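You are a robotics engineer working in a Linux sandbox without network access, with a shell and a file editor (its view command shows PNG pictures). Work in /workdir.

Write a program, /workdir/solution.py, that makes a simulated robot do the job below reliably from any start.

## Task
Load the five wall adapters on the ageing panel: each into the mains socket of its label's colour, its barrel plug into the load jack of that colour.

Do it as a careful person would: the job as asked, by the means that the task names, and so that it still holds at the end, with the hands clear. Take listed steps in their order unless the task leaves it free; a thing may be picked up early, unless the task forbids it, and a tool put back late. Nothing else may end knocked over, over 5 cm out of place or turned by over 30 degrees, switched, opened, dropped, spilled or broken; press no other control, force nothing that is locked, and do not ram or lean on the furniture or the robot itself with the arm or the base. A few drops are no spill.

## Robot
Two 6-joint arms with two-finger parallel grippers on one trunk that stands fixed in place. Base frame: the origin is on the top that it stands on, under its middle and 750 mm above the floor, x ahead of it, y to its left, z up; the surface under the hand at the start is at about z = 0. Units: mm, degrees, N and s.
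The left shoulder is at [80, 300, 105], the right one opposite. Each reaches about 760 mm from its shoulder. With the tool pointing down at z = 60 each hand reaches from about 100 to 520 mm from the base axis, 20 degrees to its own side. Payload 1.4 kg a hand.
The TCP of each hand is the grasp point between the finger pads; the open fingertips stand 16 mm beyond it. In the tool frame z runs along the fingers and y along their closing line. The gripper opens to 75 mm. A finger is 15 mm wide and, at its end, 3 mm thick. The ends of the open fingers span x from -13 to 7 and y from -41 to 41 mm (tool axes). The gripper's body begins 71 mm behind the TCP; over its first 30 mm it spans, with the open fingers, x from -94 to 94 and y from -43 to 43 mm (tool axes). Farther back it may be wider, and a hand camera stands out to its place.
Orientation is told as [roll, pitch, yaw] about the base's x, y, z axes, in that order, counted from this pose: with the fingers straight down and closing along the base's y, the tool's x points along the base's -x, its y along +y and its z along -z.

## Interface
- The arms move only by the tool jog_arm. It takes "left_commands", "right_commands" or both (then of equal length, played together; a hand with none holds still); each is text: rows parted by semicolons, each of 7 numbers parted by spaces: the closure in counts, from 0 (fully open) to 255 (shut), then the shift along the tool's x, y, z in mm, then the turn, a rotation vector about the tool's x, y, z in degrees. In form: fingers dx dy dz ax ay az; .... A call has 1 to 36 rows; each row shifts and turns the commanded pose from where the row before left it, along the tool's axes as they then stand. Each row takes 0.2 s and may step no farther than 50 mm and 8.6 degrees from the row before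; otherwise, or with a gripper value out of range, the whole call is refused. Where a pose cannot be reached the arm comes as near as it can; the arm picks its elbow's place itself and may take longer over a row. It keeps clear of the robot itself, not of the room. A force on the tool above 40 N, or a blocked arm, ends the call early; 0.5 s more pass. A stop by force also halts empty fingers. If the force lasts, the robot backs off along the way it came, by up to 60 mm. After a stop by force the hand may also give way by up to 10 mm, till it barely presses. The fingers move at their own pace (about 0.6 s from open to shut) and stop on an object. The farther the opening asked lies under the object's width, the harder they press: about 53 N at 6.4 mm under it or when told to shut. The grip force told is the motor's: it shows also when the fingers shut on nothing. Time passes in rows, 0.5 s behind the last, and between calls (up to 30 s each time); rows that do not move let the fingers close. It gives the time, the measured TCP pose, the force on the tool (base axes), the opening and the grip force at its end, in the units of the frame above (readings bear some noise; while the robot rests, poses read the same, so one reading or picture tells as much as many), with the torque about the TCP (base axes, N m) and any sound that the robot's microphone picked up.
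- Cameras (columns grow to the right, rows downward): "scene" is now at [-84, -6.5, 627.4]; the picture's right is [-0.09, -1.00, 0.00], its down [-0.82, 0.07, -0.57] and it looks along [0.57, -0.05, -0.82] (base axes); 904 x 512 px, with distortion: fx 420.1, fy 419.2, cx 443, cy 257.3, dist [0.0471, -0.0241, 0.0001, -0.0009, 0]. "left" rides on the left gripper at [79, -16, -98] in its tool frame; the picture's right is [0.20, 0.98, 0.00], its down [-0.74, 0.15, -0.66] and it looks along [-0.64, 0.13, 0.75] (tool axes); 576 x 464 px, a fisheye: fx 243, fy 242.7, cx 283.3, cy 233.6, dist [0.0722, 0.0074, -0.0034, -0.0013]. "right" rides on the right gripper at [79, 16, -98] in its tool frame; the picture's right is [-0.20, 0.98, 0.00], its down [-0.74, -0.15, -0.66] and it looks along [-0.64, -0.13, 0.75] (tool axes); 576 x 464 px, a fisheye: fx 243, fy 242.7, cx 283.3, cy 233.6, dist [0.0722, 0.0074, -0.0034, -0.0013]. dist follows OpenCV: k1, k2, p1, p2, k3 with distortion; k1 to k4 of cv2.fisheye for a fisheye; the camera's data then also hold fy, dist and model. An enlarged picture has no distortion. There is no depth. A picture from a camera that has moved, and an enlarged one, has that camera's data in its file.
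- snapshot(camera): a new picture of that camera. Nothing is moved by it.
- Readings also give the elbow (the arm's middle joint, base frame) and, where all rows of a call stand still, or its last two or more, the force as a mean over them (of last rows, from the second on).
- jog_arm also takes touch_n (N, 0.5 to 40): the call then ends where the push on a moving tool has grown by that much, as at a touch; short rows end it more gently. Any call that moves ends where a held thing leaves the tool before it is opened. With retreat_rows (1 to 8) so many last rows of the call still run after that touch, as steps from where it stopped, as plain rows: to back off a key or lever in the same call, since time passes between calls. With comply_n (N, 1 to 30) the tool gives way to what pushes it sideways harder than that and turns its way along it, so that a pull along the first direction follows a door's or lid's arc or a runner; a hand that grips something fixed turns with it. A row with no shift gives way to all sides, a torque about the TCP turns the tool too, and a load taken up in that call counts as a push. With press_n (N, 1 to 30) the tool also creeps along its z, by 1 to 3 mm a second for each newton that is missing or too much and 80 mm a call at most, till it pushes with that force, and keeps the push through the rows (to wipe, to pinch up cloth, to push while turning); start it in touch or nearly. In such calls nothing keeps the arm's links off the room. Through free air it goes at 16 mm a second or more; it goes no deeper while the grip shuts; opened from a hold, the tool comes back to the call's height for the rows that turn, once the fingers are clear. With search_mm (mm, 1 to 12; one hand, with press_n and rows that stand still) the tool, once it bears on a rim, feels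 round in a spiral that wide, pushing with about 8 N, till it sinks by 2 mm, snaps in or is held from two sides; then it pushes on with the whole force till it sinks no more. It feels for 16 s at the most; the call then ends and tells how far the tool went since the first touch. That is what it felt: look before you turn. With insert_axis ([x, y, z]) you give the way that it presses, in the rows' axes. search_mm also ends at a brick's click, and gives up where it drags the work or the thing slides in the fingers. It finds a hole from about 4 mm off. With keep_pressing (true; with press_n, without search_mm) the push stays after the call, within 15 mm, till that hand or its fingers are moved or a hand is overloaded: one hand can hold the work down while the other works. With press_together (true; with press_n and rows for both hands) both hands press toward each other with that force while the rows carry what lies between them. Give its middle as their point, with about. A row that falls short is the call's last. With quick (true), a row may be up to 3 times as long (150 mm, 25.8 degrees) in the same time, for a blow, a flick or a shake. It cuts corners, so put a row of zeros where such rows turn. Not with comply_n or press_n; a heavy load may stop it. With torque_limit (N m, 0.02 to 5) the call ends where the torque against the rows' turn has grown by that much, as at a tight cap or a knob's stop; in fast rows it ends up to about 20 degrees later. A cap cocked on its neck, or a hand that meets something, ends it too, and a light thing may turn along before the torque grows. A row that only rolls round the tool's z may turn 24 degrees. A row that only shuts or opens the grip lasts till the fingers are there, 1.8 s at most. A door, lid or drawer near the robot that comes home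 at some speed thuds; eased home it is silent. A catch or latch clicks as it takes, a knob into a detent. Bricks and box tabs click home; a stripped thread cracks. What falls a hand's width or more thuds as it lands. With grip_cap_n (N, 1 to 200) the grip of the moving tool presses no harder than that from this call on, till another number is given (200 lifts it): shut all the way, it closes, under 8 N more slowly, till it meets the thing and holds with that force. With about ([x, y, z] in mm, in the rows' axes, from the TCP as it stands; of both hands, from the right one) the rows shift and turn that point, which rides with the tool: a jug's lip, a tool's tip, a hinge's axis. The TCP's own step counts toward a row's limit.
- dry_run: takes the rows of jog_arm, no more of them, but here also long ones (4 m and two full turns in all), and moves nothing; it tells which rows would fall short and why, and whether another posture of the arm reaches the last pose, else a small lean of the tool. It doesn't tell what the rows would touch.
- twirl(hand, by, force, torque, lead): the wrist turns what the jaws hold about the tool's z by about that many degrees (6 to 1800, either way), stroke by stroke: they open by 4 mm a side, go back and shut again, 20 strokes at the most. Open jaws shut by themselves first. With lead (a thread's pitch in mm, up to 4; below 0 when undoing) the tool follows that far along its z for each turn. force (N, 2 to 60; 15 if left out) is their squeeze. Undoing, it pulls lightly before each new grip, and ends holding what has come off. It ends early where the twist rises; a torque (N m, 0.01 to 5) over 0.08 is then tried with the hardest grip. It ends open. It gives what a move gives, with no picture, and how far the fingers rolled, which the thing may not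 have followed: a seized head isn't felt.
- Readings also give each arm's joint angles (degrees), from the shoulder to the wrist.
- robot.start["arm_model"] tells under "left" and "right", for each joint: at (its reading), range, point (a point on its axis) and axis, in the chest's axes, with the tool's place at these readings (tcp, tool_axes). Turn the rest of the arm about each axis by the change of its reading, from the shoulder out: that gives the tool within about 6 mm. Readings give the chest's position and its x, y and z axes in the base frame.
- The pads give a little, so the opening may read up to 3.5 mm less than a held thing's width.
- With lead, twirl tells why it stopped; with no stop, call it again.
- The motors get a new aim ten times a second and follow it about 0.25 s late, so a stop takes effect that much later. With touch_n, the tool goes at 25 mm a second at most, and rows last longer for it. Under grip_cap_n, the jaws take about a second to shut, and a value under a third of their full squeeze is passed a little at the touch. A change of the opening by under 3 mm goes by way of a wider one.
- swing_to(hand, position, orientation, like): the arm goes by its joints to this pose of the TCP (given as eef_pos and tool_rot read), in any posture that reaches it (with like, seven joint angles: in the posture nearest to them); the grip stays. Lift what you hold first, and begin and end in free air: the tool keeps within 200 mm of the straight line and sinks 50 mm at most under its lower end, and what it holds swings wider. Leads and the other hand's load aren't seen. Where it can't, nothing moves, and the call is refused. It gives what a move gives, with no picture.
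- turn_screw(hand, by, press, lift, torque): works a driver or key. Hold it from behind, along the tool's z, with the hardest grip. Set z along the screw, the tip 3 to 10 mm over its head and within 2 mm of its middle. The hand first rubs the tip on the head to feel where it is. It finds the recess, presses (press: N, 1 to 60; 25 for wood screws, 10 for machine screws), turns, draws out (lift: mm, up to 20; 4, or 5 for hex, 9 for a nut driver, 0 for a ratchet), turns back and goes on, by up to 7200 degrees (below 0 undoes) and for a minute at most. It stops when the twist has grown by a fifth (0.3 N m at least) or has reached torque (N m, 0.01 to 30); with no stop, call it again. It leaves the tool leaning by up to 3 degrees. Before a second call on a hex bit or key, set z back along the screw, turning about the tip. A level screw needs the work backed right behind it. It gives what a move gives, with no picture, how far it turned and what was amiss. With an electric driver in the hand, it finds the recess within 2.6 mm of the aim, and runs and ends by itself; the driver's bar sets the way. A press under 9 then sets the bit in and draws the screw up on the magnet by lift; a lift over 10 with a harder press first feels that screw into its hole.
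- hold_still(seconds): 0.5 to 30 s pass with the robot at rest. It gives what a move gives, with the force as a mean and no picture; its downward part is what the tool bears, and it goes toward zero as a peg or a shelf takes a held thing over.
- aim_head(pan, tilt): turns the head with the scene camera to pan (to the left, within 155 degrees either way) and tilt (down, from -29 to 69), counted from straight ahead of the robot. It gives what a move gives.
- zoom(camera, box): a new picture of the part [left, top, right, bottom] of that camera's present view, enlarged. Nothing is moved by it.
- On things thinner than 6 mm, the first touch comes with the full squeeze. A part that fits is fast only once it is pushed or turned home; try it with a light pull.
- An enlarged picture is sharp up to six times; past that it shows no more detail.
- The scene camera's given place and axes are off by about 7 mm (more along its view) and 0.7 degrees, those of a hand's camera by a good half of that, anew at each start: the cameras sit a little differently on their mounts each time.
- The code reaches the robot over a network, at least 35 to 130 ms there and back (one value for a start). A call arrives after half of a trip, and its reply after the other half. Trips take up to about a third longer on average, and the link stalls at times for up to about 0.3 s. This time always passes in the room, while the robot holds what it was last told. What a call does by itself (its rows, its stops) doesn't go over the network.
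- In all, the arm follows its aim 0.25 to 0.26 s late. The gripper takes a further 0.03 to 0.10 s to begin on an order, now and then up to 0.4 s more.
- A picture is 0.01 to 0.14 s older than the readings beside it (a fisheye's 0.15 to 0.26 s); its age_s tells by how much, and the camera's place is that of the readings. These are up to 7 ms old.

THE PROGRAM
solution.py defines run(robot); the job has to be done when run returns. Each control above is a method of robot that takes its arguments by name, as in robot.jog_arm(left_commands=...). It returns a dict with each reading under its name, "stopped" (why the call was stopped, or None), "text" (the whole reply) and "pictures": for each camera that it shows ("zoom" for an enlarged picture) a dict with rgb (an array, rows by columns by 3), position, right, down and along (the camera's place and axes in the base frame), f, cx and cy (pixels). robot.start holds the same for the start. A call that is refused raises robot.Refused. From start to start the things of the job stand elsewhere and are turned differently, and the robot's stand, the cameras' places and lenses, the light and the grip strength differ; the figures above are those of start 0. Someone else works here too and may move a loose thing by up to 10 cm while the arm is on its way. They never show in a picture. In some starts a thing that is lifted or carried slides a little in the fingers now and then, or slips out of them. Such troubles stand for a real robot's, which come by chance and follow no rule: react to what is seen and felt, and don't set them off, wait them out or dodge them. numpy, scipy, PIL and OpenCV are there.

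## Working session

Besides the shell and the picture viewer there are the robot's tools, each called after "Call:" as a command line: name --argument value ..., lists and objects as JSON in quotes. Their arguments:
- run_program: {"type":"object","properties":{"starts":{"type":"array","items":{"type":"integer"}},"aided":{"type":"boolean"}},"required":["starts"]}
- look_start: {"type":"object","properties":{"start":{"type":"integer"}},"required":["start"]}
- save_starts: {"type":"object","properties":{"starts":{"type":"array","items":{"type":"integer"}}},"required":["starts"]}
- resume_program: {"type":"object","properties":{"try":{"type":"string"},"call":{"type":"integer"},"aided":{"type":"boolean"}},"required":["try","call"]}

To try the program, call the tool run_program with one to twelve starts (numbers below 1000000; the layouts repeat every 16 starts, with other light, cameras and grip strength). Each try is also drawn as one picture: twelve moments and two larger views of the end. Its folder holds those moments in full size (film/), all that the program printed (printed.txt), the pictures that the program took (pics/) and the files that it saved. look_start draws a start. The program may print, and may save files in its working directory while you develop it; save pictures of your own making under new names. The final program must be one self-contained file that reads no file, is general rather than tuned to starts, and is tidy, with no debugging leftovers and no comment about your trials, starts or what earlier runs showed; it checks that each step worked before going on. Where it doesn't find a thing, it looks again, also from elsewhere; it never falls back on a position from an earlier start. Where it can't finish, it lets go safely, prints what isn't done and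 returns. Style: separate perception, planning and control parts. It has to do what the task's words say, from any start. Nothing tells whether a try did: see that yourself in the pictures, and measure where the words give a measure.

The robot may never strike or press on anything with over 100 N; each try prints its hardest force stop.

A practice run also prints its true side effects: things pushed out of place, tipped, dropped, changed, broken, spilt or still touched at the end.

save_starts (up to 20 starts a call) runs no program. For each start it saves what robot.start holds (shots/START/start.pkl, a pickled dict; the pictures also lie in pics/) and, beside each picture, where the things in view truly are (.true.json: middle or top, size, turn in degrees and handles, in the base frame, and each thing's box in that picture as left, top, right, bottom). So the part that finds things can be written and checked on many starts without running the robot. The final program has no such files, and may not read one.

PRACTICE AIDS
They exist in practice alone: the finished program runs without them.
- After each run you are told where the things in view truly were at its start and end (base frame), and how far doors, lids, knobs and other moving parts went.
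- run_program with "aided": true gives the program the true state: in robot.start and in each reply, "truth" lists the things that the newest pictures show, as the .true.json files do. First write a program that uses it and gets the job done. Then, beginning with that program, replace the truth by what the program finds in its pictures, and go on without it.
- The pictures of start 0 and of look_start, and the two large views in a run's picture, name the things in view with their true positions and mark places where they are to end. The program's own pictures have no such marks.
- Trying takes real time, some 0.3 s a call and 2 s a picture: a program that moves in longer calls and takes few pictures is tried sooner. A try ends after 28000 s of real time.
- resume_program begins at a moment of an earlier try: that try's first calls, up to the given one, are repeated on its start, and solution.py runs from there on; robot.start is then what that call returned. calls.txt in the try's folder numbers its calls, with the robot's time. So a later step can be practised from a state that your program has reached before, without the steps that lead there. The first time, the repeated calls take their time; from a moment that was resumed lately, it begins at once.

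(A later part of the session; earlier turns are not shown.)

```bash
cd /workdir/work && cat src/c_parts.py src/d_scene.py
```

```text
# ==================================================================================================
# Perception: adapters and barrel plugs
# ==================================================================================================

def ring_section(count):
    """Points round a plug's ring, a square with well rounded corners, and their normals."""
    angles = np.linspace(0, 2 * np.pi, count, endpoint=False)
    rays = np.column_stack([0 * angles, np.sin(angles), np.cos(angles)])
    points = 5.6 * rays / norm(rays, 4, axis=1, keepdims=True)
    return points, points ** 3 / norm(points ** 3, axis=1, keepdims=True)


def plug_outline(colour, eye, setting):
    """As much of a plug's ring as shows from the eye, and of a lying plug also its dark body."""
    toward = eye * (Y + Z) / norm(eye[1:])
    arc = [(point, np.cross(X, normal)) for point, normal in zip(*ring_section(60))
           if normal @ toward > 0.35 and point[2] > (5.3 if setting == "held" else -2)]
    rows = [(point + 4 * end * X, along, -end * X, PAINT[colour]) for point, along in arc for end in (1, -1)]
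    if setting == "lying":
        rows += [(0.98 * point + 16 * X, along, -X, PAINT["black"]) for point, along in arc]
    points = ring_section(180)[0]
    for out in (np.cross(X, toward), np.cross(toward, X)):
        brow = points[(points @ out).argmax()]
        if setting != "held":
            rows += edge(brow - 3 * X, brow + 3 * X, -out, colour, 6)
        if setting == "lying":
            rows += edge(0.98 * brow + 6 * X, 0.98 * brow + 14 * X, -out, "black", 12)
    return rows


def part_outline(part, eye, setting):
    """The outline by which a part is measured when it is "lying", "held" or "seated"."""
    if part.kind is PLUG:
        return np.array(plug_outline(part.colour, eye, setting), float)
    return np.array(rectangle(13.15 * Z, 14 * Y, 21 * X, part.colour, 1.5, (20, 14)), float)


def fit_part(picture, part, guess, spread, trials=((0,) * 6,), setting="lying"):
    """The best fit of the part's outline, begun from the guess as shifted and turned by each trial."""
    reaches = (3, 2, 1) if part.kind is ADAPTER else (1.2, 0.8) if setting == "held" else (2.5, 1.5, 1)
    fits = []
    for trial in trials:
        start = guess @ pose_at(trial[:3], *trial[3:])
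        outline = part_outline(part, (inv(start) @ picture.pose)[:3, 3], setting)
        fits.append(fit_outline([picture], outline, start, spread, reaches))
    fit = max(fits, key=lambda fit: fit.share - 0.004 * min(norm(twist_between(guess, fit.pose)), 20))
    trace("@", "measure", part.colour, part.kind.name, guess, fit.pose, spread, {"setting": setting})
    trace("measure", setting, len(fits), round(fit.share, 2), fit.pose[:3, 3], angles_of(fit.pose), twist_between(guess, fit.pose))
    return fit


def pose_on_bench(picture, part, rough):
    """The exact pose of a loose part, which may be turned round or propped up; None if it doesn't show."""
    slides, headings = ((0, -7, 7), (0,)) if part.kind is ADAPTER else ((0,), (0, 180))
    trials = lattice(slides, [0], [0], [0], [0], np.add.outer(headings, (0, -14, 14)).ravel())
    fit = fit_part(picture, part, rough, (4, 4, 1, 3, 3, 8), trials)
    if fit.share < part.kind.good_fit:
        eye = (inv(rough) @ picture.pose)[:3, 3]
        trials = [(*lift * eye / eye[2], *angles)
                  for lift, *angles in lattice((0, 12), (0, -28, 28), (0, -16, 16), headings)]
        propped = fit_part(picture, part, rough, (4, 4, 3, 10, 8, 10), trials)
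        fit = propped if propped.share > fit.share + 0.1 else fit
    return fit.pose if fit.share > 0.6 * part.kind.good_fit else None


def pose_near(picture, part, guess):
    """The pose of a loose part that was last measured at the guess; None if it doesn't show there."""
    eye = (inv(guess) @ picture.pose)[:3, 3]
    shows_depth = part.kind is ADAPTER or eye[2] > 0.47 * norm(eye)  # a plug seen end on doesn't
    spread = (1, 2, 1 if shows_depth else 0.12, 2, 2, 3)
    fit = fit_part(picture, part, guess, spread)
    if fit.share < part.kind.good_fit:
        fit = fit_part(picture, part, guess, spread, lattice((0, -5, 5), (0, -3, 3), [0], [0], [0], (0, -10, 10)))
    return fit.pose if fit.share > 0.4 * part.kind.good_fit else None


def pose_in_fingers(picture, part, guess):
    """The pose of a held part, which may have slid from the guess; None if it doesn't show."""
    kind = part.kind
    spread = (1, 1, 1, 1, 2, 1) if kind is ADAPTER else (0.3, 0.1, 0.5, 0.1, 0.2, 0.1)
    fit = fit_part(picture, part, guess, spread, setting="held")
    mirrors_field = kind is PLUG and has_entered(part, shifted(guess, 2 * X))  # which drowns its ring
    if fit.share >= kind.good_fit or mirrors_field:
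        return fit.pose
    slides = lattice((0, -6, 6), [0], -np.linspace(0, 1.4, 6) * kind.half_height, [0], (0, -12, 12), [0])
    slid = fit_part(picture, part, guess, (2, spread[1], 2, spread[3], 6, spread[5]), slides, "held")
    fit = slid if slid.share > fit.share + 1 - kind.good_fit else fit
    return fit.pose if fit.share > (0.55 if kind is ADAPTER else 0.3) else None


def pose_in_socket(picture, part):
    """The pose of a part that sits in its socket, home or not; None if it doesn't show there."""
    trials = np.outer(-np.arange(0, part.kind.depth, 4), np.eye(6)[0])
    fit = fit_part(picture, part, part.seat, (3, 0.5, 0.1, 2, 0.5, 0.5), trials, "seated")
    trace("in socket", str(part), round(gap(part, fit.pose), 1), round(fit.share, 2))
    return fit.pose if fit.share > 0.35 else None


class TopView:
    """Pictures taken from one place, laid out on a level plane at one pixel a millimetre."""

    def __init__(self, pictures, low, high, height):
        self.eye, self.low, self.height = pictures[0].pose[:3, 3], np.asarray(low, float), height
        xs, ys = np.meshgrid(np.arange(low[0], high[0]), np.arange(low[1], high[1]))
        plane = np.dstack([xs, ys, np.full(xs.shape, height)])
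        self.rgb = np.zeros(plane.shape, np.float32)
        self.free = np.zeros(xs.shape, np.uint8)
        for picture in pictures:
            pixels = picture.project(plane)
            shown = picture.holds(pixels, 1)
            density = picture.focal[0] / norm(plane.mean((0, 1)) - self.eye)
            colours = sample(cv2.GaussianBlur(picture.rgb, (0, 0), 0.3 * density), pixels)
            overlap = shown & (self.free > 0)
            exposure = self.rgb[overlap].mean() / colours[overlap].mean() if overlap.any() else 1
            self.rgb[shown], self.free[shown] = exposure * colours[shown], 1
        self.shade = np.log(np.maximum(self.rgb.max(-1), 0) + 8)
        self.cover(lattice([0, 100], [-PANEL_HALF_LENGTH - 25, PANEL_HALF_LENGTH + 25], [0, 30]))

    def project(self, points):
        rays = points - self.eye
        return self.eye[:2] + rays[..., :2] * (self.height - self.eye[2]) / np.minimum(rays[..., 2:], -5) - self.low

    def cover(self, corners):
        """Rules out what lies behind a body with these corners."""
        cv2.fillConvexPoly(self.free, cv2.convexHull(self.project(corners).astype(np.int32)), 0)

    def relief(self, sort, size):
        """By how much things narrower than size stand out from what lies round them."""
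        return cv2.morphologyEx(self.shade, sort, cv2.getStructuringElement(cv2.MORPH_ELLIPSE, (size, size)))

    def likeness(self, colour, size):
        likeness = colourfulness(self.rgb, colour) * self.free
        if colour == "white":
            bench = cv2.medianBlur((self.shade * 40).astype(np.uint8), 91) / np.float32(40)
            likeness *= ramp(self.shade - bench, -0.1, 0.45)
            likeness *= ramp(self.relief(cv2.MORPH_TOPHAT, size + 12), 0.2, 0.7)
        return likeness.astype(np.float32)

    def spots(self, likeness, size, count):
        """The middles of the most telling patches of about this size."""
        soft = cv2.GaussianBlur(likeness, (0, 0), size / 3)
        peaks = (soft >= cv2.dilate(soft, np.ones((size, size), np.uint8))) & (soft > 0.15)
        rows, columns = np.nonzero(peaks)
        order = np.argsort(-soft[rows, columns])[:count]
        return np.column_stack([columns, rows])[order] + self.low


def lead_beyond(thread, start, height):
    """How surely a lead runs on, away from the part's middle, from this x; it may bend to either side."""
    steps = np.array([2.0, 7, 12, 17])
    courses = [np.column_stack([start + np.sign(start) * steps, slope * (steps + 3), np.full(4, height)])
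               for slope in np.linspace(-0.45, 0.45, 7)]
    return ramp(thread(np.vstack(courses)), 0.1, 0.6).reshape(-1, len(courses), len(steps)).mean(-1).max(-1)


def adapter_score(mark, shade, thread):
    """A label with large type at its front, on a dark body that has a lead behind."""
    label = np.vstack([lattice([-18, -9, 0, 9, 18], [-12, 12], [13]), lattice([-8, 1, 18.5], [-5, 5], [13])])
    body = lattice([-25, 25], [-11, -4, 4, 11], [13])
    beside = lattice([-16, -5, 5, 16], [-16.5, 16.5], [13])
    large_type = lattice([6, 9, 12, 15], np.linspace(-10, 10, 9), [13])
    small_type = large_type * [-1, 1, 1] - 3 * X
    shape = mark(label).mean(-1) - mark(np.vstack([body, beside])).mean(-1)
    contrast = ramp(shade(label).mean(-1) - shade(body).mean(-1), -0.2, 0.6)
    type_ahead = sum(layer(large_type).std(-1) - layer(small_type).std(-1) for layer in (mark, shade))
    heading = ramp(type_ahead, -0.15, 0.15) + lead_beyond(thread, ADAPTER.tail, -3)
    return shape * contrast * (0.7 + 0.15 * heading)


def plug_score(mark, shade, thread):
    """A ring with a thick dark body ahead of it, and a slim tail and a lead behind."""
    ring = lattice([-2.5, 0, 2.5], [-3, 0, 3], [5.5])
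    body = lattice([7, 10.5, 14], [-3.5, 0, 3.5], [5])
    tail = lattice([-18, -14, -10], [0], [1])
    beside = np.vstack([lattice([6, 12], [-9, 9], [1]), lattice([-19, -15], [-7, 7], [0])])
    dark = shade(np.vstack([body, tail])).mean(-1, keepdims=True)
    shape = mark(ring).mean(-1) - mark(np.vstack([body, tail, lattice([0], [-11, 11], [1])])).mean(-1)
    contrast = ramp(shade(ring) - dark, 0, 1.2).mean(-1) + ramp(shade(beside) - dark, 0, 0.9).mean(-1)
    return shape * (0.4 + 0.3 * contrast) * (0.55 + 0.45 * lead_beyond(thread, -PLUG.tip, -2))


def detect(view, part):
    """The rough pose of a part that lies level with its mark in the view's plane, or None."""
    score, size = (adapter_score, 25) if part.kind is ADAPTER else (plug_score, 7)
    layers = view.likeness(part.colour, size), view.shade, view.relief(cv2.MORPH_BLACKHAT, 9)
    spots = view.spots(layers[0], size, 20 if part.colour == "white" else 4)
    if not len(spots):
        return None
    height = view.height - part.kind.half_height
    places = np.column_stack([spots, np.zeros(len(spots))])

    def probe(layer, points):
        flat = (places[:, :1] + 1j * places[:, 1:2]
                + np.exp(1j * np.radians(places[:, 2:])) * (points[:, 0] + 1j * points[:, 1]))
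        heights = np.broadcast_to(height + points[:, 2], flat.shape)
        return sample(layer, view.project(np.dstack([flat.real, flat.imag, heights])))

    for shifts, turns in ((np.linspace(-0.24, 0.24, 5) * size, np.arange(-180, 180, 12)),
                          ((-1.5, 0, 1.5), (-6, 0, 6)), ((-0.7, 0, 0.7), (-4, -2, 0, 2, 4))):
        places = (places[:, None] + lattice(shifts, shifts, turns)).reshape(-1, 3)
        scores = score(*(functools.partial(probe, layer) for layer in layers))
        places = places[np.argsort(-scores)[:40]]
    x, y, yaw = places[0]
    trace("detect", str(part), places[0], round(float(scores.max()), 2))
    return pose_at([x, y, height], yaw=yaw) if scores.max() > 0.42 else None


def body_corners(kind, pose, margin=0.0):
    return carry_points(pose, lattice([kind.rear - margin, kind.face + margin],
                                      np.array([-1, 1]) * (kind.half_width + margin),
                                      [-kind.half_height, kind.half_height]))


def detect_parts(pictures, parts, known, low, high, clutter=()):
    """Rough poses of those parts that show between two corners on the bench.

    What lies behind the known parts, or behind any of the clutter's sets of corners, is ruled out.
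    """
    found = {}
    for kind in (ADAPTER, PLUG):
        wanted = [part for part in parts if part.kind is kind]
        if wanted:
            view = TopView(pictures, low, high, 2 * kind.half_height)
            for corners in (*clutter, *(body_corners(other.kind, pose) for other, pose in {**known, **found}.items())):
                view.cover(corners)
            found.update({part: pose for part in wanted if (pose := detect(view, part)) is not None})
    return found


class SceneCamera:
    """The camera on the head: it finds the panel, and gives the overview of the bench."""

    def __init__(self, robot):
        self.robot = robot
        self.balance = white_balance(robot.start["pictures"]["scene"]["rgb"])
        self.view = self.strips = self.bench_from_base = None

    def aim(self, pan, tilt):
        """Turns the head and looks for the panel; tells whether it is there."""
        self.robot.aim_head(pan=pan, tilt=tilt)
        self.robot.hold_still(seconds=0.5)
        picture = Picture(self.robot.snapshot(camera="scene")["pictures"]["scene"], self.balance)
        camera = search_scene_camera(picture)
        if camera is not None:
            self.view = picture.seen_from(camera)
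            camera = locate_camera(self.close_ups([0, 40], [-290, 0, 290], PANEL_HEIGHT), camera, (10, 1), (4, 2, 1))
        if camera is None:
            return False
        self.view.pose = camera
        panel, eye = picture.pose @ inv(camera), picture.pose[:3, 3]
        on_bench = eye + (panel[:3, 3] - eye) * eye[2] / (eye[2] - panel[2, 3])
        self.bench_from_base = inv(pose_at(on_bench, yaw=angles_of(panel)[2]))
        return True

    def close_ups(self, xs, ys, height):
        """Enlarged pictures of the strips of bench between these ys."""
        boxes = [self.view.box_around(lattice(xs, [a - 10, b + 10], [0, height]), 60) for a, b in zip(ys, ys[1:])]
        replies = [self.robot.zoom(camera="scene", box=box) for box in boxes if box]
        return [Picture(reply["pictures"]["zoom"], self.balance).seen_from(self.view.pose) for reply in replies]

    def survey(self, known, clutter):
        """Rough poses of those parts, other than the known ones, that it sees lying on the bench."""
        self.strips = self.close_ups([BENCH_LOW[0] + 30, 10], np.linspace(BENCH_LOW[1], BENCH_HIGH[1], 4), 60)
        trace("@", "survey", self.view.pose, self.balance, known, clutter)
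        parts = [part for part in PARTS if part not in known]
        return detect_parts(self.strips, parts, known, BENCH_LOW, BENCH_HIGH, clutter)

    def shows_home(self, part):
        """Whether the last survey shows the part pushed home."""
        picture = min(self.strips, key=lambda strip: norm(strip.project(part.seat[:3, 3]) - strip.size / 2))
        return is_home(part, pose_in_socket(picture, part))
```

```bash
cd /workdir/work && cat src/b_pictures.py
```

```text
# ==================================================================================================
# Perception: pictures
# ==================================================================================================

class Picture:
    """A camera picture with its lens, and the camera's pose as far as it is known."""

    def __init__(self, data, balance):
        self.rgb = cv2.GaussianBlur(data["rgb"] * balance.astype(np.float32), (0, 0), 0.7)
        self.size = np.array(self.rgb.shape[1::-1])
        self.focal = np.array([data["f"], data.get("fy", data["f"])])
        self.centre = np.array([data["cx"], data["cy"]])
        self.model, self.dist = data.get("model"), data.get("dist")
        self.pose = pose_at(data["position"])
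        axes = np.column_stack([data["right"], data["down"], data["along"]])
        self.pose[:3, :3] = Rotation.from_matrix(axes).as_matrix()

    def seen_from(self, pose):
        other = copy.copy(self)
        other.pose = pose
        return other

    def through_lens(self, local):
        """Pixels of points that are given in the camera's own axes."""
        if self.model == "fisheye":
            radius = np.maximum(norm(local[..., :2], axis=-1), 1e-9)
            angle = np.arctan2(radius, local[..., 2])
            bend = np.polyval(np.r_[self.dist[::-1], 1.0], np.minimum(angle, 1.5) ** 2)
            flat = local[..., :2] * (angle * bend / radius)[..., None]
        else:
            flat = local[..., :2] / np.maximum(local[..., 2:], 1e-3)
            if self.model == "radial":
                square = np.minimum((flat ** 2).sum(-1, keepdims=True), 2.5)
                flat = flat * (1 + square * (self.dist[0] + square * self.dist[1]))
        return flat * self.focal + self.centre

    def project(self, points):
        return self.through_lens(carry_points(inv(self.pose), points))

    def holds(self, pixels, margin=3):
        inside = np.all((pixels > margin) & (pixels < self.size - 1 - margin), axis=-1)
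        if self.model == "fisheye":
            inside &= norm(pixels - self.centre, axis=-1) < 0.49 * self.size[0]
        return inside

    def box_around(self, points, least):
        """The box [left, top, right, bottom] that holds the points, or None if they aren't in view."""
        pixels = self.project(points)
        middle = (pixels.min(0) + pixels.max(0)) / 2
        half = np.maximum(np.ptp(pixels, axis=0), least) / 2
        low, high = np.maximum(middle - half, 0), np.minimum(middle + half, self.size)
        return [int(v) for v in (*low, *high)] if np.all(high - low > 20) else None


def white_balance(rgb):
    """Gains that make a picture's prevailing colour, the bench's, grey."""
    pixels = rgb.reshape(-1, 3)[::7].astype(float)
    pixels = pixels[pixels.min(1) > 40]
    return 1 / np.median(pixels / pixels.mean(1, keepdims=True), axis=0)


def sample(image, pixels, smoothness=cv2.INTER_LINEAR):
    """The image's values at an array of pixel positions; zero outside it."""
    count, row = pixels[..., 0].size, 1024
    grid = np.resize(pixels.astype(np.float32), (count // row + 1, row, 2))
    values = cv2.remap(image, grid, None, smoothness).reshape(-1, *image.shape[2:])
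    return values[:count].reshape(pixels.shape[:-1] + image.shape[2:])


def colourfulness(rgb, colour):
    """How surely each pixel has this colour, from 0 to 1; any neutral pixel passes for white."""
    red, green, blue = np.moveaxis(rgb / (rgb.sum(-1, keepdims=True) + 25), -1, 0)
    excess = {"red": red - green - np.maximum(green - blue, 0),
              "yellow": np.minimum(red, green) - blue - 0.5 * abs(red - green),
              "green": green - np.maximum(red, blue),
              "blue": np.minimum(blue - green, (blue - red) / 2)}
    if colour == "white":
        return 1 - ramp(np.max(list(excess.values()), axis=0), 0.04, 0.09)
    return ramp(excess[colour], 0.03, 0.12)


# ==================================================================================================
# Perception: fitting known outlines to the edges in pictures
# ==================================================================================================

# Mixes of R, G and B that rise with a colour.
PAINT = {"red": (1, -0.7, -0.3), "yellow": (0.5, 0.5, -1), "green": (-0.7, 1, -0.3), "blue": (-1, 0, 1),
         "white": (0.3, 0.4, 0.3), "black": (-0.3, -0.4, -0.3)}


def edge(start, end, inward, colour, count):
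    """Points of an outline: each with its edge's direction, the way into the colour and the paint."""
    along = np.subtract(end, start) / norm(np.subtract(end, start))
    return [(point, along, inward, PAINT[colour]) for point in np.linspace(start, end, count)]


def rectangle(middle, across, along, colour, corner, counts):
    """The outline of a coloured rectangle with the given half sides, short of its corners."""
    rows = []
    for out, side, count in ((across, along, counts[0]), (along, across, counts[1])):
        reach = side * (1 - corner / norm(side))
        for sign in (1, -1):
            rim = middle + sign * out
            rows += edge(rim - reach, rim + reach, -sign * out / norm(out), colour, count)
    return rows


def carry_outline(pose, outline):
    moved = outline.copy()
    moved[:, :3] = outline[:, :3] @ pose[:3, :3].T
    moved[:, 0] += pose[:3, 3]
    return moved


@dataclass
class Fit:
    pose: np.ndarray
    matched: int  # outline points that lie on an edge in the last picture
    share: float  # their share of the points in view


def find_edges(picture, outline, reach):
    """Looks across each outline point, up to reach mm, for the edge at which its paint begins.

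    Gives the edges' pixels, their normals, the pixels per mm and a weight, 0 where none is found.
    """
    points, along, inward, paint = np.moveaxis(outline, 1, 0)
    pixels = picture.project(points)
    tangent = picture.project(points + 0.1 * along) - pixels
    tangent /= norm(tangent, axis=1, keepdims=True) + 1e-12
    normal = tangent[:, ::-1] * [-1, 1]
    normal *= np.sign(((picture.project(points + 0.1 * inward) - pixels) * normal).sum(1))[:, None]
    scale = picture.focal[0] / norm(points - picture.pose[:3, 3], axis=1)
    window = np.clip(reach * scale, 1.5, 60)

    steps = np.arange(-np.ceil(window.max()) - 1, np.ceil(window.max()) + 1.1, 0.5)
    line = pixels[:, None] + steps[:, None] * normal[:, None]
    spacing = np.clip(0.15 * scale, 1, 2)[:, None, None] * tangent[:, None]
    colours = np.mean([sample(picture.rgb, line + k * spacing, cv2.INTER_CUBIC) for k in (-1, 0, 1)], 0)
    profile = (colours * paint[:, None]).sum(-1)
    slope, steps = profile[:, 2:] - profile[:, :-2], steps[1:-1]
    nearness = np.maximum(1 - 0.6 * (steps / window[:, None]) ** 2, 0)
    peak = np.clip((slope * nearness).argmax(1), 1, len(steps) - 2)
    before, top, after = (slope[np.arange(len(peak)), peak + k] for k in (-1, 0, 1))
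    offset = steps[peak] + 0.25 * (before - after) / np.minimum(before - 2 * top + after, -1e-6)
    found = picture.holds(pixels) & (top > 4) & (top >= before) & (top >= after)
    weight = np.where(found, ramp(top, 2, 12), 0)
    return pixels + np.where(found, offset, 0)[:, None] * normal, normal, scale, weight


def fit_outline(pictures, outline, guess, spread, reaches):
    """The pose that lays the outline on the pictures' edges.

    spread tells how far the guess may be off along and about each of its own axes.
    """
    stiffness = np.diag(1 / np.square(spread))
    twist = np.zeros(6)

    def misses(trial):
        points = carry_points(guess @ from_twist(trial), outline[:, 0])
        pixels = np.concatenate([picture.project(points) for picture in pictures])
        return ((pixels - edges) * normal).sum(1)

    for reach in reaches:
        placed = carry_outline(guess @ from_twist(twist), outline)
        found = [find_edges(picture, placed, reach) for picture in pictures]
        edges, normal, scale, weight = (np.concatenate(column) for column in zip(*found))
        noise = np.maximum(0.4, 0.1 * scale)
        for tolerance in (0.6, 0.3, 0.15):
            miss = misses(twist)
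            slopes = np.column_stack([(misses(twist + 0.01 * e) - miss) / 0.01 for e in np.eye(6)])
            trust = weight / noise ** 2 / (1 + (miss / np.maximum(tolerance * reach * scale, noise)) ** 2)
            weighted = slopes.T * trust
            twist -= np.linalg.solve(weighted @ slopes + stiffness, weighted @ miss + stiffness @ twist)

    pose = guess @ from_twist(twist)
    matched = int(((weight > 0) & (abs(misses(twist)) < 2.5 * noise))[-len(outline):].sum())
    in_view = pictures[-1].holds(pictures[-1].project(carry_points(pose, outline[:, 0]))).sum()
    return Fit(pose, matched, matched / max(in_view, 1))


# ==================================================================================================
# Perception: where a camera stands, from the panel's print; where the fingers are, from their outline
# ==================================================================================================

def field_middle(colour):
    return (2 - COLOURS.index(colour)) * PRINT_PITCH - 0.15


def panel_outline():
    rows = []
    for colour in COLOURS:
        middle = np.array([0, field_middle(colour), SOCKET_HEIGHT])
        rows += rectangle(middle - 1.68 * Z, 51.83 * Y, 31.8 * Z, colour, 6, (10, 16))
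        rows += rectangle(middle + [20.89, 0, 36.16], 51.83 * Y, 14.41 * X, colour, 6, (4, 10))
        for angle in np.radians(np.arange(0, 360, 30)):
            out = np.array([0, np.cos(angle), np.sin(angle)])
            rows.append((middle + [0, -29.71, -0.09] + 7.97 * out, np.cross(X, out), out, PAINT[colour]))
    return np.array(rows, float)


PANEL_OUTLINE = panel_outline()
FIELD_PAINTED = np.vstack([lattice([0], [-45, -11], [28, 42]), lattice([0], [0, 20, 40], [65]),
                           lattice([20], [-40, 40], [PANEL_HEIGHT])])
FIELD_BARE = np.vstack([lattice([0], [-56, 56], [25, 55]), lattice([0], [-29, 8, 35], [42]),
                        lattice([0], [-30, 30], [3, PANEL_HEIGHT])])


def best_panel_view(picture, cameras):
    """Of these camera poses, the one from which the coloured fields fall where the picture has them."""
    soft = cv2.GaussianBlur(picture.rgb, (0, 0), 1.5)
    to_camera = inv(np.array(cameras))
    score = 0
    for colour in COLOURS[:4]:
        likeness = cv2.GaussianBlur(colourfulness(soft, colour), (0, 0), 1.5)
        for points, sign in ((FIELD_PAINTED, 1), (FIELD_BARE, -1)):
            local = (points + field_middle(colour) * Y) @ to_camera[:, :3, :3].transpose(0, 2, 1)
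            score += sign * sample(likeness, picture.through_lens(local + to_camera[:, None, :3, 3])).mean(1)
    return cameras[int(np.argmax(score))]


def locate_camera(pictures, guess, spread, reaches):
    """The pose of the camera that took the pictures, or None if too little of the panel shows."""
    fit = fit_outline([picture.seen_from(np.eye(4)) for picture in pictures],
                      carry_outline(inv(guess), PANEL_OUTLINE), np.eye(4), np.repeat(spread, 3), reaches)
    trace("fix", fit.matched, round(fit.share, 2))
    return guess @ inv(fit.pose) if fit.matched >= 70 and fit.share > 0.3 else None


def search_scene_camera(picture):
    """Finds the panel anywhere on the bench in a picture whose pose is given in the base frame."""
    panel = pose_at([450, 0, 0])
    for shifts, turns in ((np.arange(-200, 201, 10), np.arange(-12, 13, 3)), (np.arange(-12, 13, 3), np.arange(-3, 3.1))):
        steps = [from_twist([x, y, 0, 0, 0, turn]) for x, y, turn in lattice(shifts, shifts, turns)]
        camera = best_panel_view(picture, inv(panel @ np.array(steps)) @ picture.pose)
        panel = picture.pose @ inv(camera)
    return locate_camera([picture], camera, (15, 1.5), (8, 5, 3))


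def search_hand_camera(picture, guess):
    """Locates a hand camera whose guessed pose may be many degrees off."""
    for turns, rolls, depths in ((np.arange(-15, 15.1, 1.5), (-8, -4, 0, 4, 8), (-20, 0, 20)),
                                 (np.arange(-2, 2.1, 0.5), (-3, -1.5, 0, 1.5, 3), (-12, -6, 0, 6, 12))):
        steps = [from_twist(twist) for twist in lattice([0], [0], depths, turns, turns, rolls)]
        guess = best_panel_view(picture, guess @ np.array(steps))
    return locate_camera([picture], guess, (30, 8), (8, 6, 4, 2, 1))


FINGER_CORNER = np.array([6.5, 0.0, 15.5])  # the fingertips' corner on the camera's side, in tool axes


def finger_outline(width):
    rows = []
    for side in (1, -1):
        pad, out = side * width / 2 * Y, side * Y
        rows += edge(pad + [-5, 0, 12.5], pad + [-22, 0, -10], -X, "white", 12)
        rows += edge(pad + 2.9 * out + [7, 0, 12], pad + 6.4 * out + [7, 0, -9], out, "white", 12)
        rows += edge(pad + out + FINGER_CORNER, pad + 1.6 * out + FINGER_CORNER, X + Z, "white", 6)
    return np.array(rows, float)


def locate_fingers(pictures, mount, width):
    """The camera's true place in the tool frame, from pictures of the open fingers on changing ground."""
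    backdrop = pictures[0].seen_from(mount)
    brightest = np.max([picture.rgb.max(-1) for picture in pictures], axis=0)
    backdrop.rgb = np.dstack([70 * np.log(np.clip(brightest, 10, 0.75 * np.median(brightest)))] * 3)
    outline = finger_outline(width)
    shifts = lattice(np.arange(-12, 12.1), np.arange(-12, 12.1), np.arange(-12, 13, 3)) @ mount[:3, :3].T
    outside, inside = (sample(backdrop.rgb[..., 0],
                              backdrop.project(outline[:, 0] + depth * outline[:, 2] + shifts[:, None]))
                       for depth in (1.5, -1.5))
    guess = pose_at(shifts[np.minimum(outside - inside, 35).mean(1).argmax()])
    fit = fit_outline([backdrop], outline, guess, (5, 5, 5, 0.3, 0.3, 0.3), (2, 1.5, 1))
    trace("fingers", round(fit.share, 2), twist_between(np.eye(4), fit.pose))
    return inv(fit.pose) @ mount if fit.share > 0.6 else None
```

```bash
cd /workdir/work && cat dev_solution.py proxy.py build.py sm.sh mv.sh tr.py shows.py tops.py ed.py; ls ../runs | tail -30
```

```text
import sys; sys.path.insert(0,'/workdir/work')
import proxy,prog,shutil
def run(robot):
    shutil.copy('/workdir/work/prog.py','prog_used.py')
    proxy.wrap(robot,prog.run)
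import pickle,time,traceback,builtins,copy,re
class Proxy:
    def __init__(s,robot):
        s._r=robot; s.start=robot.start; s.Refused=robot.Refused; s.log=[('start',{},s._slim(robot.start))]; s.truth={}; s.last=robot.start
    def _slim(s,r):
        r=dict(r); r['pictures']={c:{k:v for k,v in p.items() if k!='rgb'} for c,p in r['pictures'].items()}; return r
    def __getattr__(s,n):
        f=getattr(s._r,n)
        def g(**kw):
            try: r=f(**kw)
            except Exception as e:
                s.log.append((n,kw,{'refused':str(e),'pictures':{}})); s.trace('REFUSED',n,e); raise
            s.log.append((n,kw,s._slim(r)))
            if 'time' in r:
                s.last=r
                odd=[l for l in r['text'].split('\n') if not l.startswith(('time','left_','right_','left joints','right joints','chest','head','stops so far'))]
                if odd: s.trace('TEXT',odd)
            if r['pictures']:
                for t in r.get('truth') or []: s.truth[t['name']]=t
            return r
        return g
    def save(s): pickle.dump(s.log,open('log.pkl','wb'))
def wrap(robot,fn):
    import prog
    p=Proxy(robot); t=time.time(); f=open('trace.txt','w')
    def trace(*a):
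        if isinstance(a[0],str) and a[0]=='@': p.log[-1][2].setdefault('kept',[]).append(copy.deepcopy(a[1:])); return
        builtins.print(re.sub(r'\[ ','[',re.sub(' +',' ',' '.join(map(str,(f'[{len(p.log)-1}]',)+a)))),file=f,flush=True)
    def pr(*a): trace('PRINT',*a); builtins.print(*a)
    prog.trace=p.trace=trace; prog.print=pr
    try: fn(p)
    except Exception: pr(traceback.format_exc())
    finally: p.save(); print(f'real {time.time()-t:.0f}s cpu {time.process_time():.0f}s calls {len(p.log)}')
import glob,re,sys
src=''.join(open(f).read() for f in sorted(glob.glob('/workdir/work/src/*.py')))
dev=src+'''

TRACE=[True]
def trace(*a):
    if TRACE[0]: print('  ',*a)
np.set_printoptions(precision=2,suppress=True,linewidth=200)
'''
open('/workdir/work/prog.py','w').write(dev)
final=''.join(l for l in src.splitlines(True) if not l.strip().startswith('trace('))
open('/workdir/work/final.py','w').write(final.rstrip()+'\n')
#!/bin/bash
# the odd parts of runs: lines round anything that isn't a plain move
for r in "$@"; do echo "== $r"; grep "MOVE\|PRINT\|TEXT\|MISSING \['\|REFUSED\|NOTE" ../runs/$r/trace.txt | grep -v "TEXT \['heard: snap'\]\|arm was blocked\|All five" | grep -B1 -A${A:-0} --no-group-separator -v MOVE | sed 's/barrel //; s/\.0 / /g; s/\. / /g; s/\.\]/]/g; s/MOVE //; s/the commanded pose is now the measured one//; s/array//g; s/PRINT Setback: the//; s/NOTE //' | cut -c1-130 | head -${N:-22}; done
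#!/bin/bash
# mv.sh run from : moves and notes from a call on
grep "MOVE\|NOTE\|PRINT\|TEXT" ../runs/$1/trace.txt | grep -v "TEXT \['heard: snap'\]\|arm was blocked" | awk -v f=${2:-0} '{n=substr($1,2)+0; if(n>=f)print}' | sed 's/barrel //; s/\.0 / /g; s/\. / /g; s/\.\]/]/g; s/MOVE //; s/array//g; s/\(\.[0-9]\)[0-9]*//g; s/PRINT Setback: the//; s/NOTE //' | cut -c1-110 | head -${N:-30}
import sys; from lib import *
run=glob.glob('/workdir/runs/%03d_start%s'%(int(sys.argv[1].split('.')[0]),sys.argv[1].split('.')[1]))[0].split('/')[-1]; log=load(run); last=None
for n in range(int(sys.argv[3]),min(len(log),int(sys.argv[4])+1)):
    for t in log[n][2].get('truth') or []:
        if all(w in t['name'] for w in sys.argv[2].split(',')) and 'lead' not in t['name']:
            v=(np.round(t['centre'],1).tolist(),round(t['yaw'],1))
            if v!=last: print(n,*v,end='; ')
            last=v
print()
# shows.py cols height run:call,call ... ; t prefix = top view of the survey at or before the call
import sys,os; from lib import *; import mont
from prog import *
cols=int(sys.argv[1]); h=int(sys.argv[2]); ims=[];lab=[]
for a in sys.argv[3:]:
    run,cs=a.split(':'); short=run; run=glob.glob('/workdir/runs/%03d_start%s'%(int(run.split('.')[0]),run.split('.')[1]))[0].split('/')[-1]; log=load(run)
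    have=[n for n in range(1,len(log)) if log[n][2]['pictures']]
    for c in cs.split(','):
        if c[0]=='t':
            c,*yy=c[1:].split('@'); y=int(yy[0]) if yy else 0; w=175 if yy else 420
            n,kept=[(n,k) for n in have if n<=int(c) for k in log[n][2].get('kept',[]) if k[0]=='survey'][-1]
            ps=[Picture(data(run,i,log),kept[2]).seen_from(kept[1]) for i in(n-2,n,n-1)]
            v=TopView(ps,(-270,y-w),(30,y+w),15); im=np.ascontiguousarray(bgr(255*(np.maximum(v.rgb,0)/255)**.7).transpose(1,0,2)[::-1,::-1])
        else:
            n=max(n for n in have if n<=int(c)); im=(255*(cv2.imread(pfile(run,n,log))/255)**.7).astype(np.uint8)
        ims.append(im); lab.append(f'{short} {n}')
if os.path.exists('a.png'): os.remove('a.png')
mont.mont(ims,'a.png',cols,h,lab)
# top views of every survey of a run
import sys,os; from lib import *; import mont; from prog import *
if os.path.exists('b.png'): os.remove('b.png')
def tops(run,sel=None,k=.8):
    log=load(run); ims=[];lab=[]
    for n,l in enumerate(log):
        for kept in l[2].get('kept',[]):
            if kept[0]=='survey':
                lab.append((n,kept))
    if sel: lab=[lab[i] for i in sel]
    for n,kept in lab:
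        ps=[Picture(data(run,i,log),kept[2]).seen_from(kept[1]) for i in(n-2,n,n-1)]
        v=TopView(ps,(-300,-420),(50,420),20); im=bgr(255*(np.maximum(v.rgb,0)/255)**.7).transpose(1,0,2)[::-1,::-1]
        ims.append(cv2.resize(np.ascontiguousarray(im),None,fx=k,fy=k,interpolation=cv2.INTER_AREA))
    return ims,[f'{run} {n}' for n,_ in lab]
if __name__=='__main__':
    ims,lab=tops(sys.argv[1],[int(a) for a in sys.argv[2:]],.72); mont.mont(ims,'b.png',3,None,lab)
import glob
def F(f): return glob.glob(f'/workdir/work/src/{f}*')[0]
def sub(f,a,b):
    f=F(f); s=open(f).read(); assert s.count(a)==1,(f,a,s.count(a)); open(f,'w').write(s.replace(a,b))
def between(f,a,b,new):
    f=F(f); s=open(f).read(); i=s.index(a); j=s.index(b,i) if b else len(s); open(f,'w').write(s[:i]+new+s[j:])
011_start0
011_start1
012_start0
012_start12
012_start2
012_start3
013_start2
013_start3
013_start4
013_start5
013_start6
013_start7
013_start8
013_start9
014_start7
014_start9
015_start0
015_start1
015_start10
015_start11
015_start12
015_start13
015_start14
015_start15
016_start20
016_start22
016_start27
016_start38
016_start43
016_start6
```

```bash
cd /workdir/work && for r in 6 22 38 43; do echo "== $r"; N=45 ./mv.sh 016_start$r 0; done
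```

```text
== 6
[38] yellow adapter left [-68 344] 8 -> [-135 360] 0 grip 25 0 8 0 False
[69] yellow plug left [-47 285] -2 -> [-135 300] 0 grip 30 0 8 0 False
[99] red adapter left [-93 138] 8 -> [-32 250] 0 grip 25 0 8 0 False
[148] red plug left [-72 87] -32 -> [-17 198] 0 grip 30 0 8 0 False
[208] blue plug right [-106 -287] -32 -> [-135 -380] 0 grip 30 0 8 0 False
[239] blue adapter right [-84 -232] -34 -> [-135 -320] 0 grip 25 0 8 0 False
[270] white plug right [-121 -49] -12 -> [-120 -258] -20 grip 30 0 8 0 False
[300] white adapter right [-120 4] 0 -> [-32 -206] 0 grip 25 0 8 0 False
[348] white plug right [-124 -250] -8 -> [-17 -258] 0 grip 30 0 8 0 True
[384]  white plug hasn't stayed home.
[391] white plug right [-19 -258] 0 -> [-17 -258] 0 grip 35 -3 8 0 True
[472]  white plug doesn't go into its socket.
[476] TEXT ['heard: pop']
[491] yellow plug left [-138 299] -2 -> [-120 84] -20 grip 30 0 8 0 False
[521] yellow adapter left [-137 355] 10 -> [-32 136] 0 grip 25 0 8 0 False
[571] yellow plug left [-119 97] -16 -> [-17 84] 0 grip 30 0 8 0 True
[625] green adapter right [-127 -109] 6 -> [-32 22] 0 grip 25 0 8 0 False
[674] green plug right [-110 -169] 34 -> [-17 -30] 0 grip 30 0 8 0 True
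[699]  fingers don't get round the green plug.
[706] green plug right [-111 -169] 30 -> [-17 -30] 0 grip 25 -3 8 0 True
[757] blue adapter right [-128 -288] -62 -> [-32 -92] 0 grip 25 0 8 0 True
[778] TEXT ['stopped in row 7 (right hand): the held thing left the tool; the commanded pose is now the measur
[778]  right arm was held up: stopped in row 7 (right hand): the held thing left the tool; the commanded pose 
[787] blue adapter right [-124 -280] -78 -> [-32 -92] 0 grip 20 0 8 0 True
[835] blue plug right [-178 -215] -114 -> [-190 -160] 0 grip 0 0 8 0 True
[867] blue plug right [-185 -168] -144 -> [-190 -160] -35 grip 0 0 8 180 True
[871] elsewhere (([-193, -171, 21]), ([-52, 22, 11]))
[880] blue plug right [-194 -171] 11 -> [-17 -144] 0 grip 20 0 8 0 True
[898]  fingers didn't shut cleanly on the blue plug.
[906] blue plug right [-186 -167] -142 -> [-190 -160] -35 grip 0 -3 8 180 True
[911] elsewhere None
[911] search blue plug [-186 -166]
[960] found None
[966] blue plug right [-186 -167] -142 -> [-190 -160] -35 grip -10 8 4 180 True
[971] elsewhere None
[971] search blue plug [-186 -166]
[1020] found None
[1026] blue plug right [-186 -167] -142 -> [-190 -160] -35 grip 0 0 8 180 True
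[1031] elsewhere None
[1031] search blue plug [-186 -166]
[1080] found None
[1086] blue plug right [-186 -167] -142 -> [-190 -160] -35 grip -10 -3 4 180 True
[1091] elsewhere None
[1091] search blue plug [-186 -166]
[1140] found None
== 22
[38] blue plug right [-106 -287] -30 -> [-135 -380] 0 grip 30 0 8 0 False
[70] yellow adapter left [-67 344] 8 -> [-135 360] 0 grip 25 0 8 0 False
[101] yellow plug left [-47 287] 4 -> [-135 300] 0 grip 30 0 8 0 False
[131] red adapter left [-93 138] 12 -> [-32 250] 0 grip 25 0 8 0 False
[180] red plug left [-71 87] -30 -> [-17 198] 0 grip 30 0 8 0 False
[230] blue adapter right [-84 -232] -32 -> [-135 -320] 0 grip 25 0 8 0 False
[261] white plug right [-121 -50] -12 -> [-120 -258] -20 grip 30 0 8 0 False
[290] white adapter right [-119 3] 0 -> [-32 -206] 0 grip 25 0 8 0 False
[338] white plug right [-125 -251] -10 -> [-17 -258] 0 grip 30 0 8 0 True
[387] yellow plug left [-142 299] -2 -> [-120 84] -20 grip 30 0 8 0 False
[420] yellow adapter left [-137 357] 6 -> [-32 136] 0 grip 25 0 8 0 False
[470] yellow plug left [-124 105] -4 -> [-17 84] 0 grip 30 0 8 0 True
[515] green adapter right [-125 -110] 2 -> [-32 22] 0 grip 25 0 8 0 False
[564] green plug right [-111 -170] 44 -> [-17 -30] 0 grip 30 0 8 0 True
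[615] blue adapter right [-127 -295] -56 -> [-32 -92] 0 grip 25 0 8 0 True
[663] blue plug right [-183 -195] -110 -> [-190 -160] 0 grip -10 0 8 0 True
[685]  fingers don't get round the blue plug.
[692] blue plug right [-183 -197] -108 -> [-190 -160] 0 grip 0 -3 8 0 True
[745] blue plug right [-192 -168] 12 -> [-190 -140] 0 grip 20 8 8 0 True
[785] blue plug right [-194 -148] 26 -> [-190 -140] 0 grip 10 -3 8 0 True
[819] search blue plug [-191 -148]
[824] found (([-190, -147, 4 ]), ([1, -0, 24 ]))
[841] PRINT Not plugged in: blue plug.
== 38
[38] yellow adapter left [-67 344] 8 -> [-135 360] 0 grip 25 0 8 0 False
[69] yellow plug left [-47 286] 0 -> [-135 300] 0 grip 30 0 8 0 False
[99] red adapter left [-94 137] 10 -> [-32 250] 0 grip 25 0 8 0 False
[148] red plug left [-71 87] -30 -> [-17 198] 0 grip 30 0 8 0 False
[205] blue plug right [-106 -287] -28 -> [-135 -380] 0 grip 30 0 8 0 False
[236] blue adapter right [-85 -231] -32 -> [-135 -320] 0 grip 25 0 8 0 False
[267] white plug right [-121 -50] -12 -> [-120 -258] -20 grip 30 0 8 0 False
[296] white adapter right [-119 4] 2 -> [-32 -206] 0 grip 25 0 8 0 False
[344] white plug right [-125 -250] -8 -> [-17 -258] 0 grip 30 0 8 0 True
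[387] yellow plug left [-142 298] -2 -> [-120 84] -20 grip 30 0 8 0 False
[420] yellow adapter left [-138 354] 12 -> [-32 136] 0 grip 25 0 8 0 False
[470] yellow plug left [-124 96] -16 -> [-17 84] 0 grip 30 0 8 0 True
[512] green adapter right [-125 -110] 2 -> [-32 22] 0 grip 25 0 8 0 False
[561] green plug right [-111 -169] 44 -> [-17 -30] 0 grip 30 0 8 0 True
[603] blue adapter right [-128 -292] -56 -> [-32 -92] 0 grip 25 0 8 0 True
[654] blue plug right [-176 -204] -106 -> [-190 -160] 0 grip 0 0 8 0 True
[673] TEXT ['stopped in row 5 (right hand): the force on the tool passed its limit at 40 N (the readings are f
[673]  right arm was held up: stopped in row 5 (right hand): the force on the tool passed its limit at 40 N (t
[689] blue plug right [-187 -208] -88 -> [-17 -144] 0 grip 20 -3 8 0 True
[729] PRINT All five adapters and their plugs are home.
== 43
[38] yellow adapter left [-131 263] 32 -> [-135 360] 0 grip 25 0 8 0 False
[69] yellow plug left [-91 219] 30 -> [-135 300] 0 grip 30 0 8 0 False
[101] blue plug right [-90 -294] -16 -> [-135 -380] 0 grip 30 0 8 0 False
[131] red adapter left [-129 147] -16 -> [-32 250] 0 grip 25 0 8 0 False
[178] red plug left [-135 89] -60 -> [-17 198] 0 grip 30 0 8 0 False
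[225] blue adapter right [-84 -235] -16 -> [-135 -320] 0 grip 25 0 8 0 False
[259] white plug right [-89 -29] -4 -> [-120 -258] -20 grip 30 0 8 0 False
[295] white adapter right [-95 20] 16 -> [-32 -206] 0 grip 25 0 8 0 False
[345] white plug right [-129 -255] 16 -> [-17 -258] 0 grip 30 0 8 0 True
[397] yellow plug left [-123 298] 36 -> [-120 84] -20 grip 30 0 8 0 False
[430] yellow adapter left [-140 352] 10 -> [-32 136] 0 grip 25 0 8 0 False
[477] yellow plug left [-138 103] -58 -> [-17 84] 0 grip 30 0 8 0 True
[525] green adapter right [-130 -116] 28 -> [-32 22] 0 grip 30 0 8 0 False
[574] green plug right [-93 -164] 34 -> [-17 -30] 0 grip 30 0 8 0 True
[622] blue adapter right [-127 -288] -68 -> [-32 -92] 0 grip 25 0 8 0 True
[673] blue plug left [-159 -235] -110 -> [-17 -144] 0 grip 35 0 8 0 True
[701]  left hand is caught on something.
[717] blue plug left [-160 -243] -114 -> [-17 -144] 0 grip 35 -3 8 0 True
[745]  fingers don't get round the blue plug.
[752] blue plug left [-163 -244] -106 -> [-17 -144] 0 grip 35 8 4 0 True
[777] PRINT Traceback (most recent call last):
```

```bash
cd /workdir/work && python3 tops.py 016_start22 0 2 4 6 8 10 11 12 13 14 15 16
```

```text
(no output)
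```

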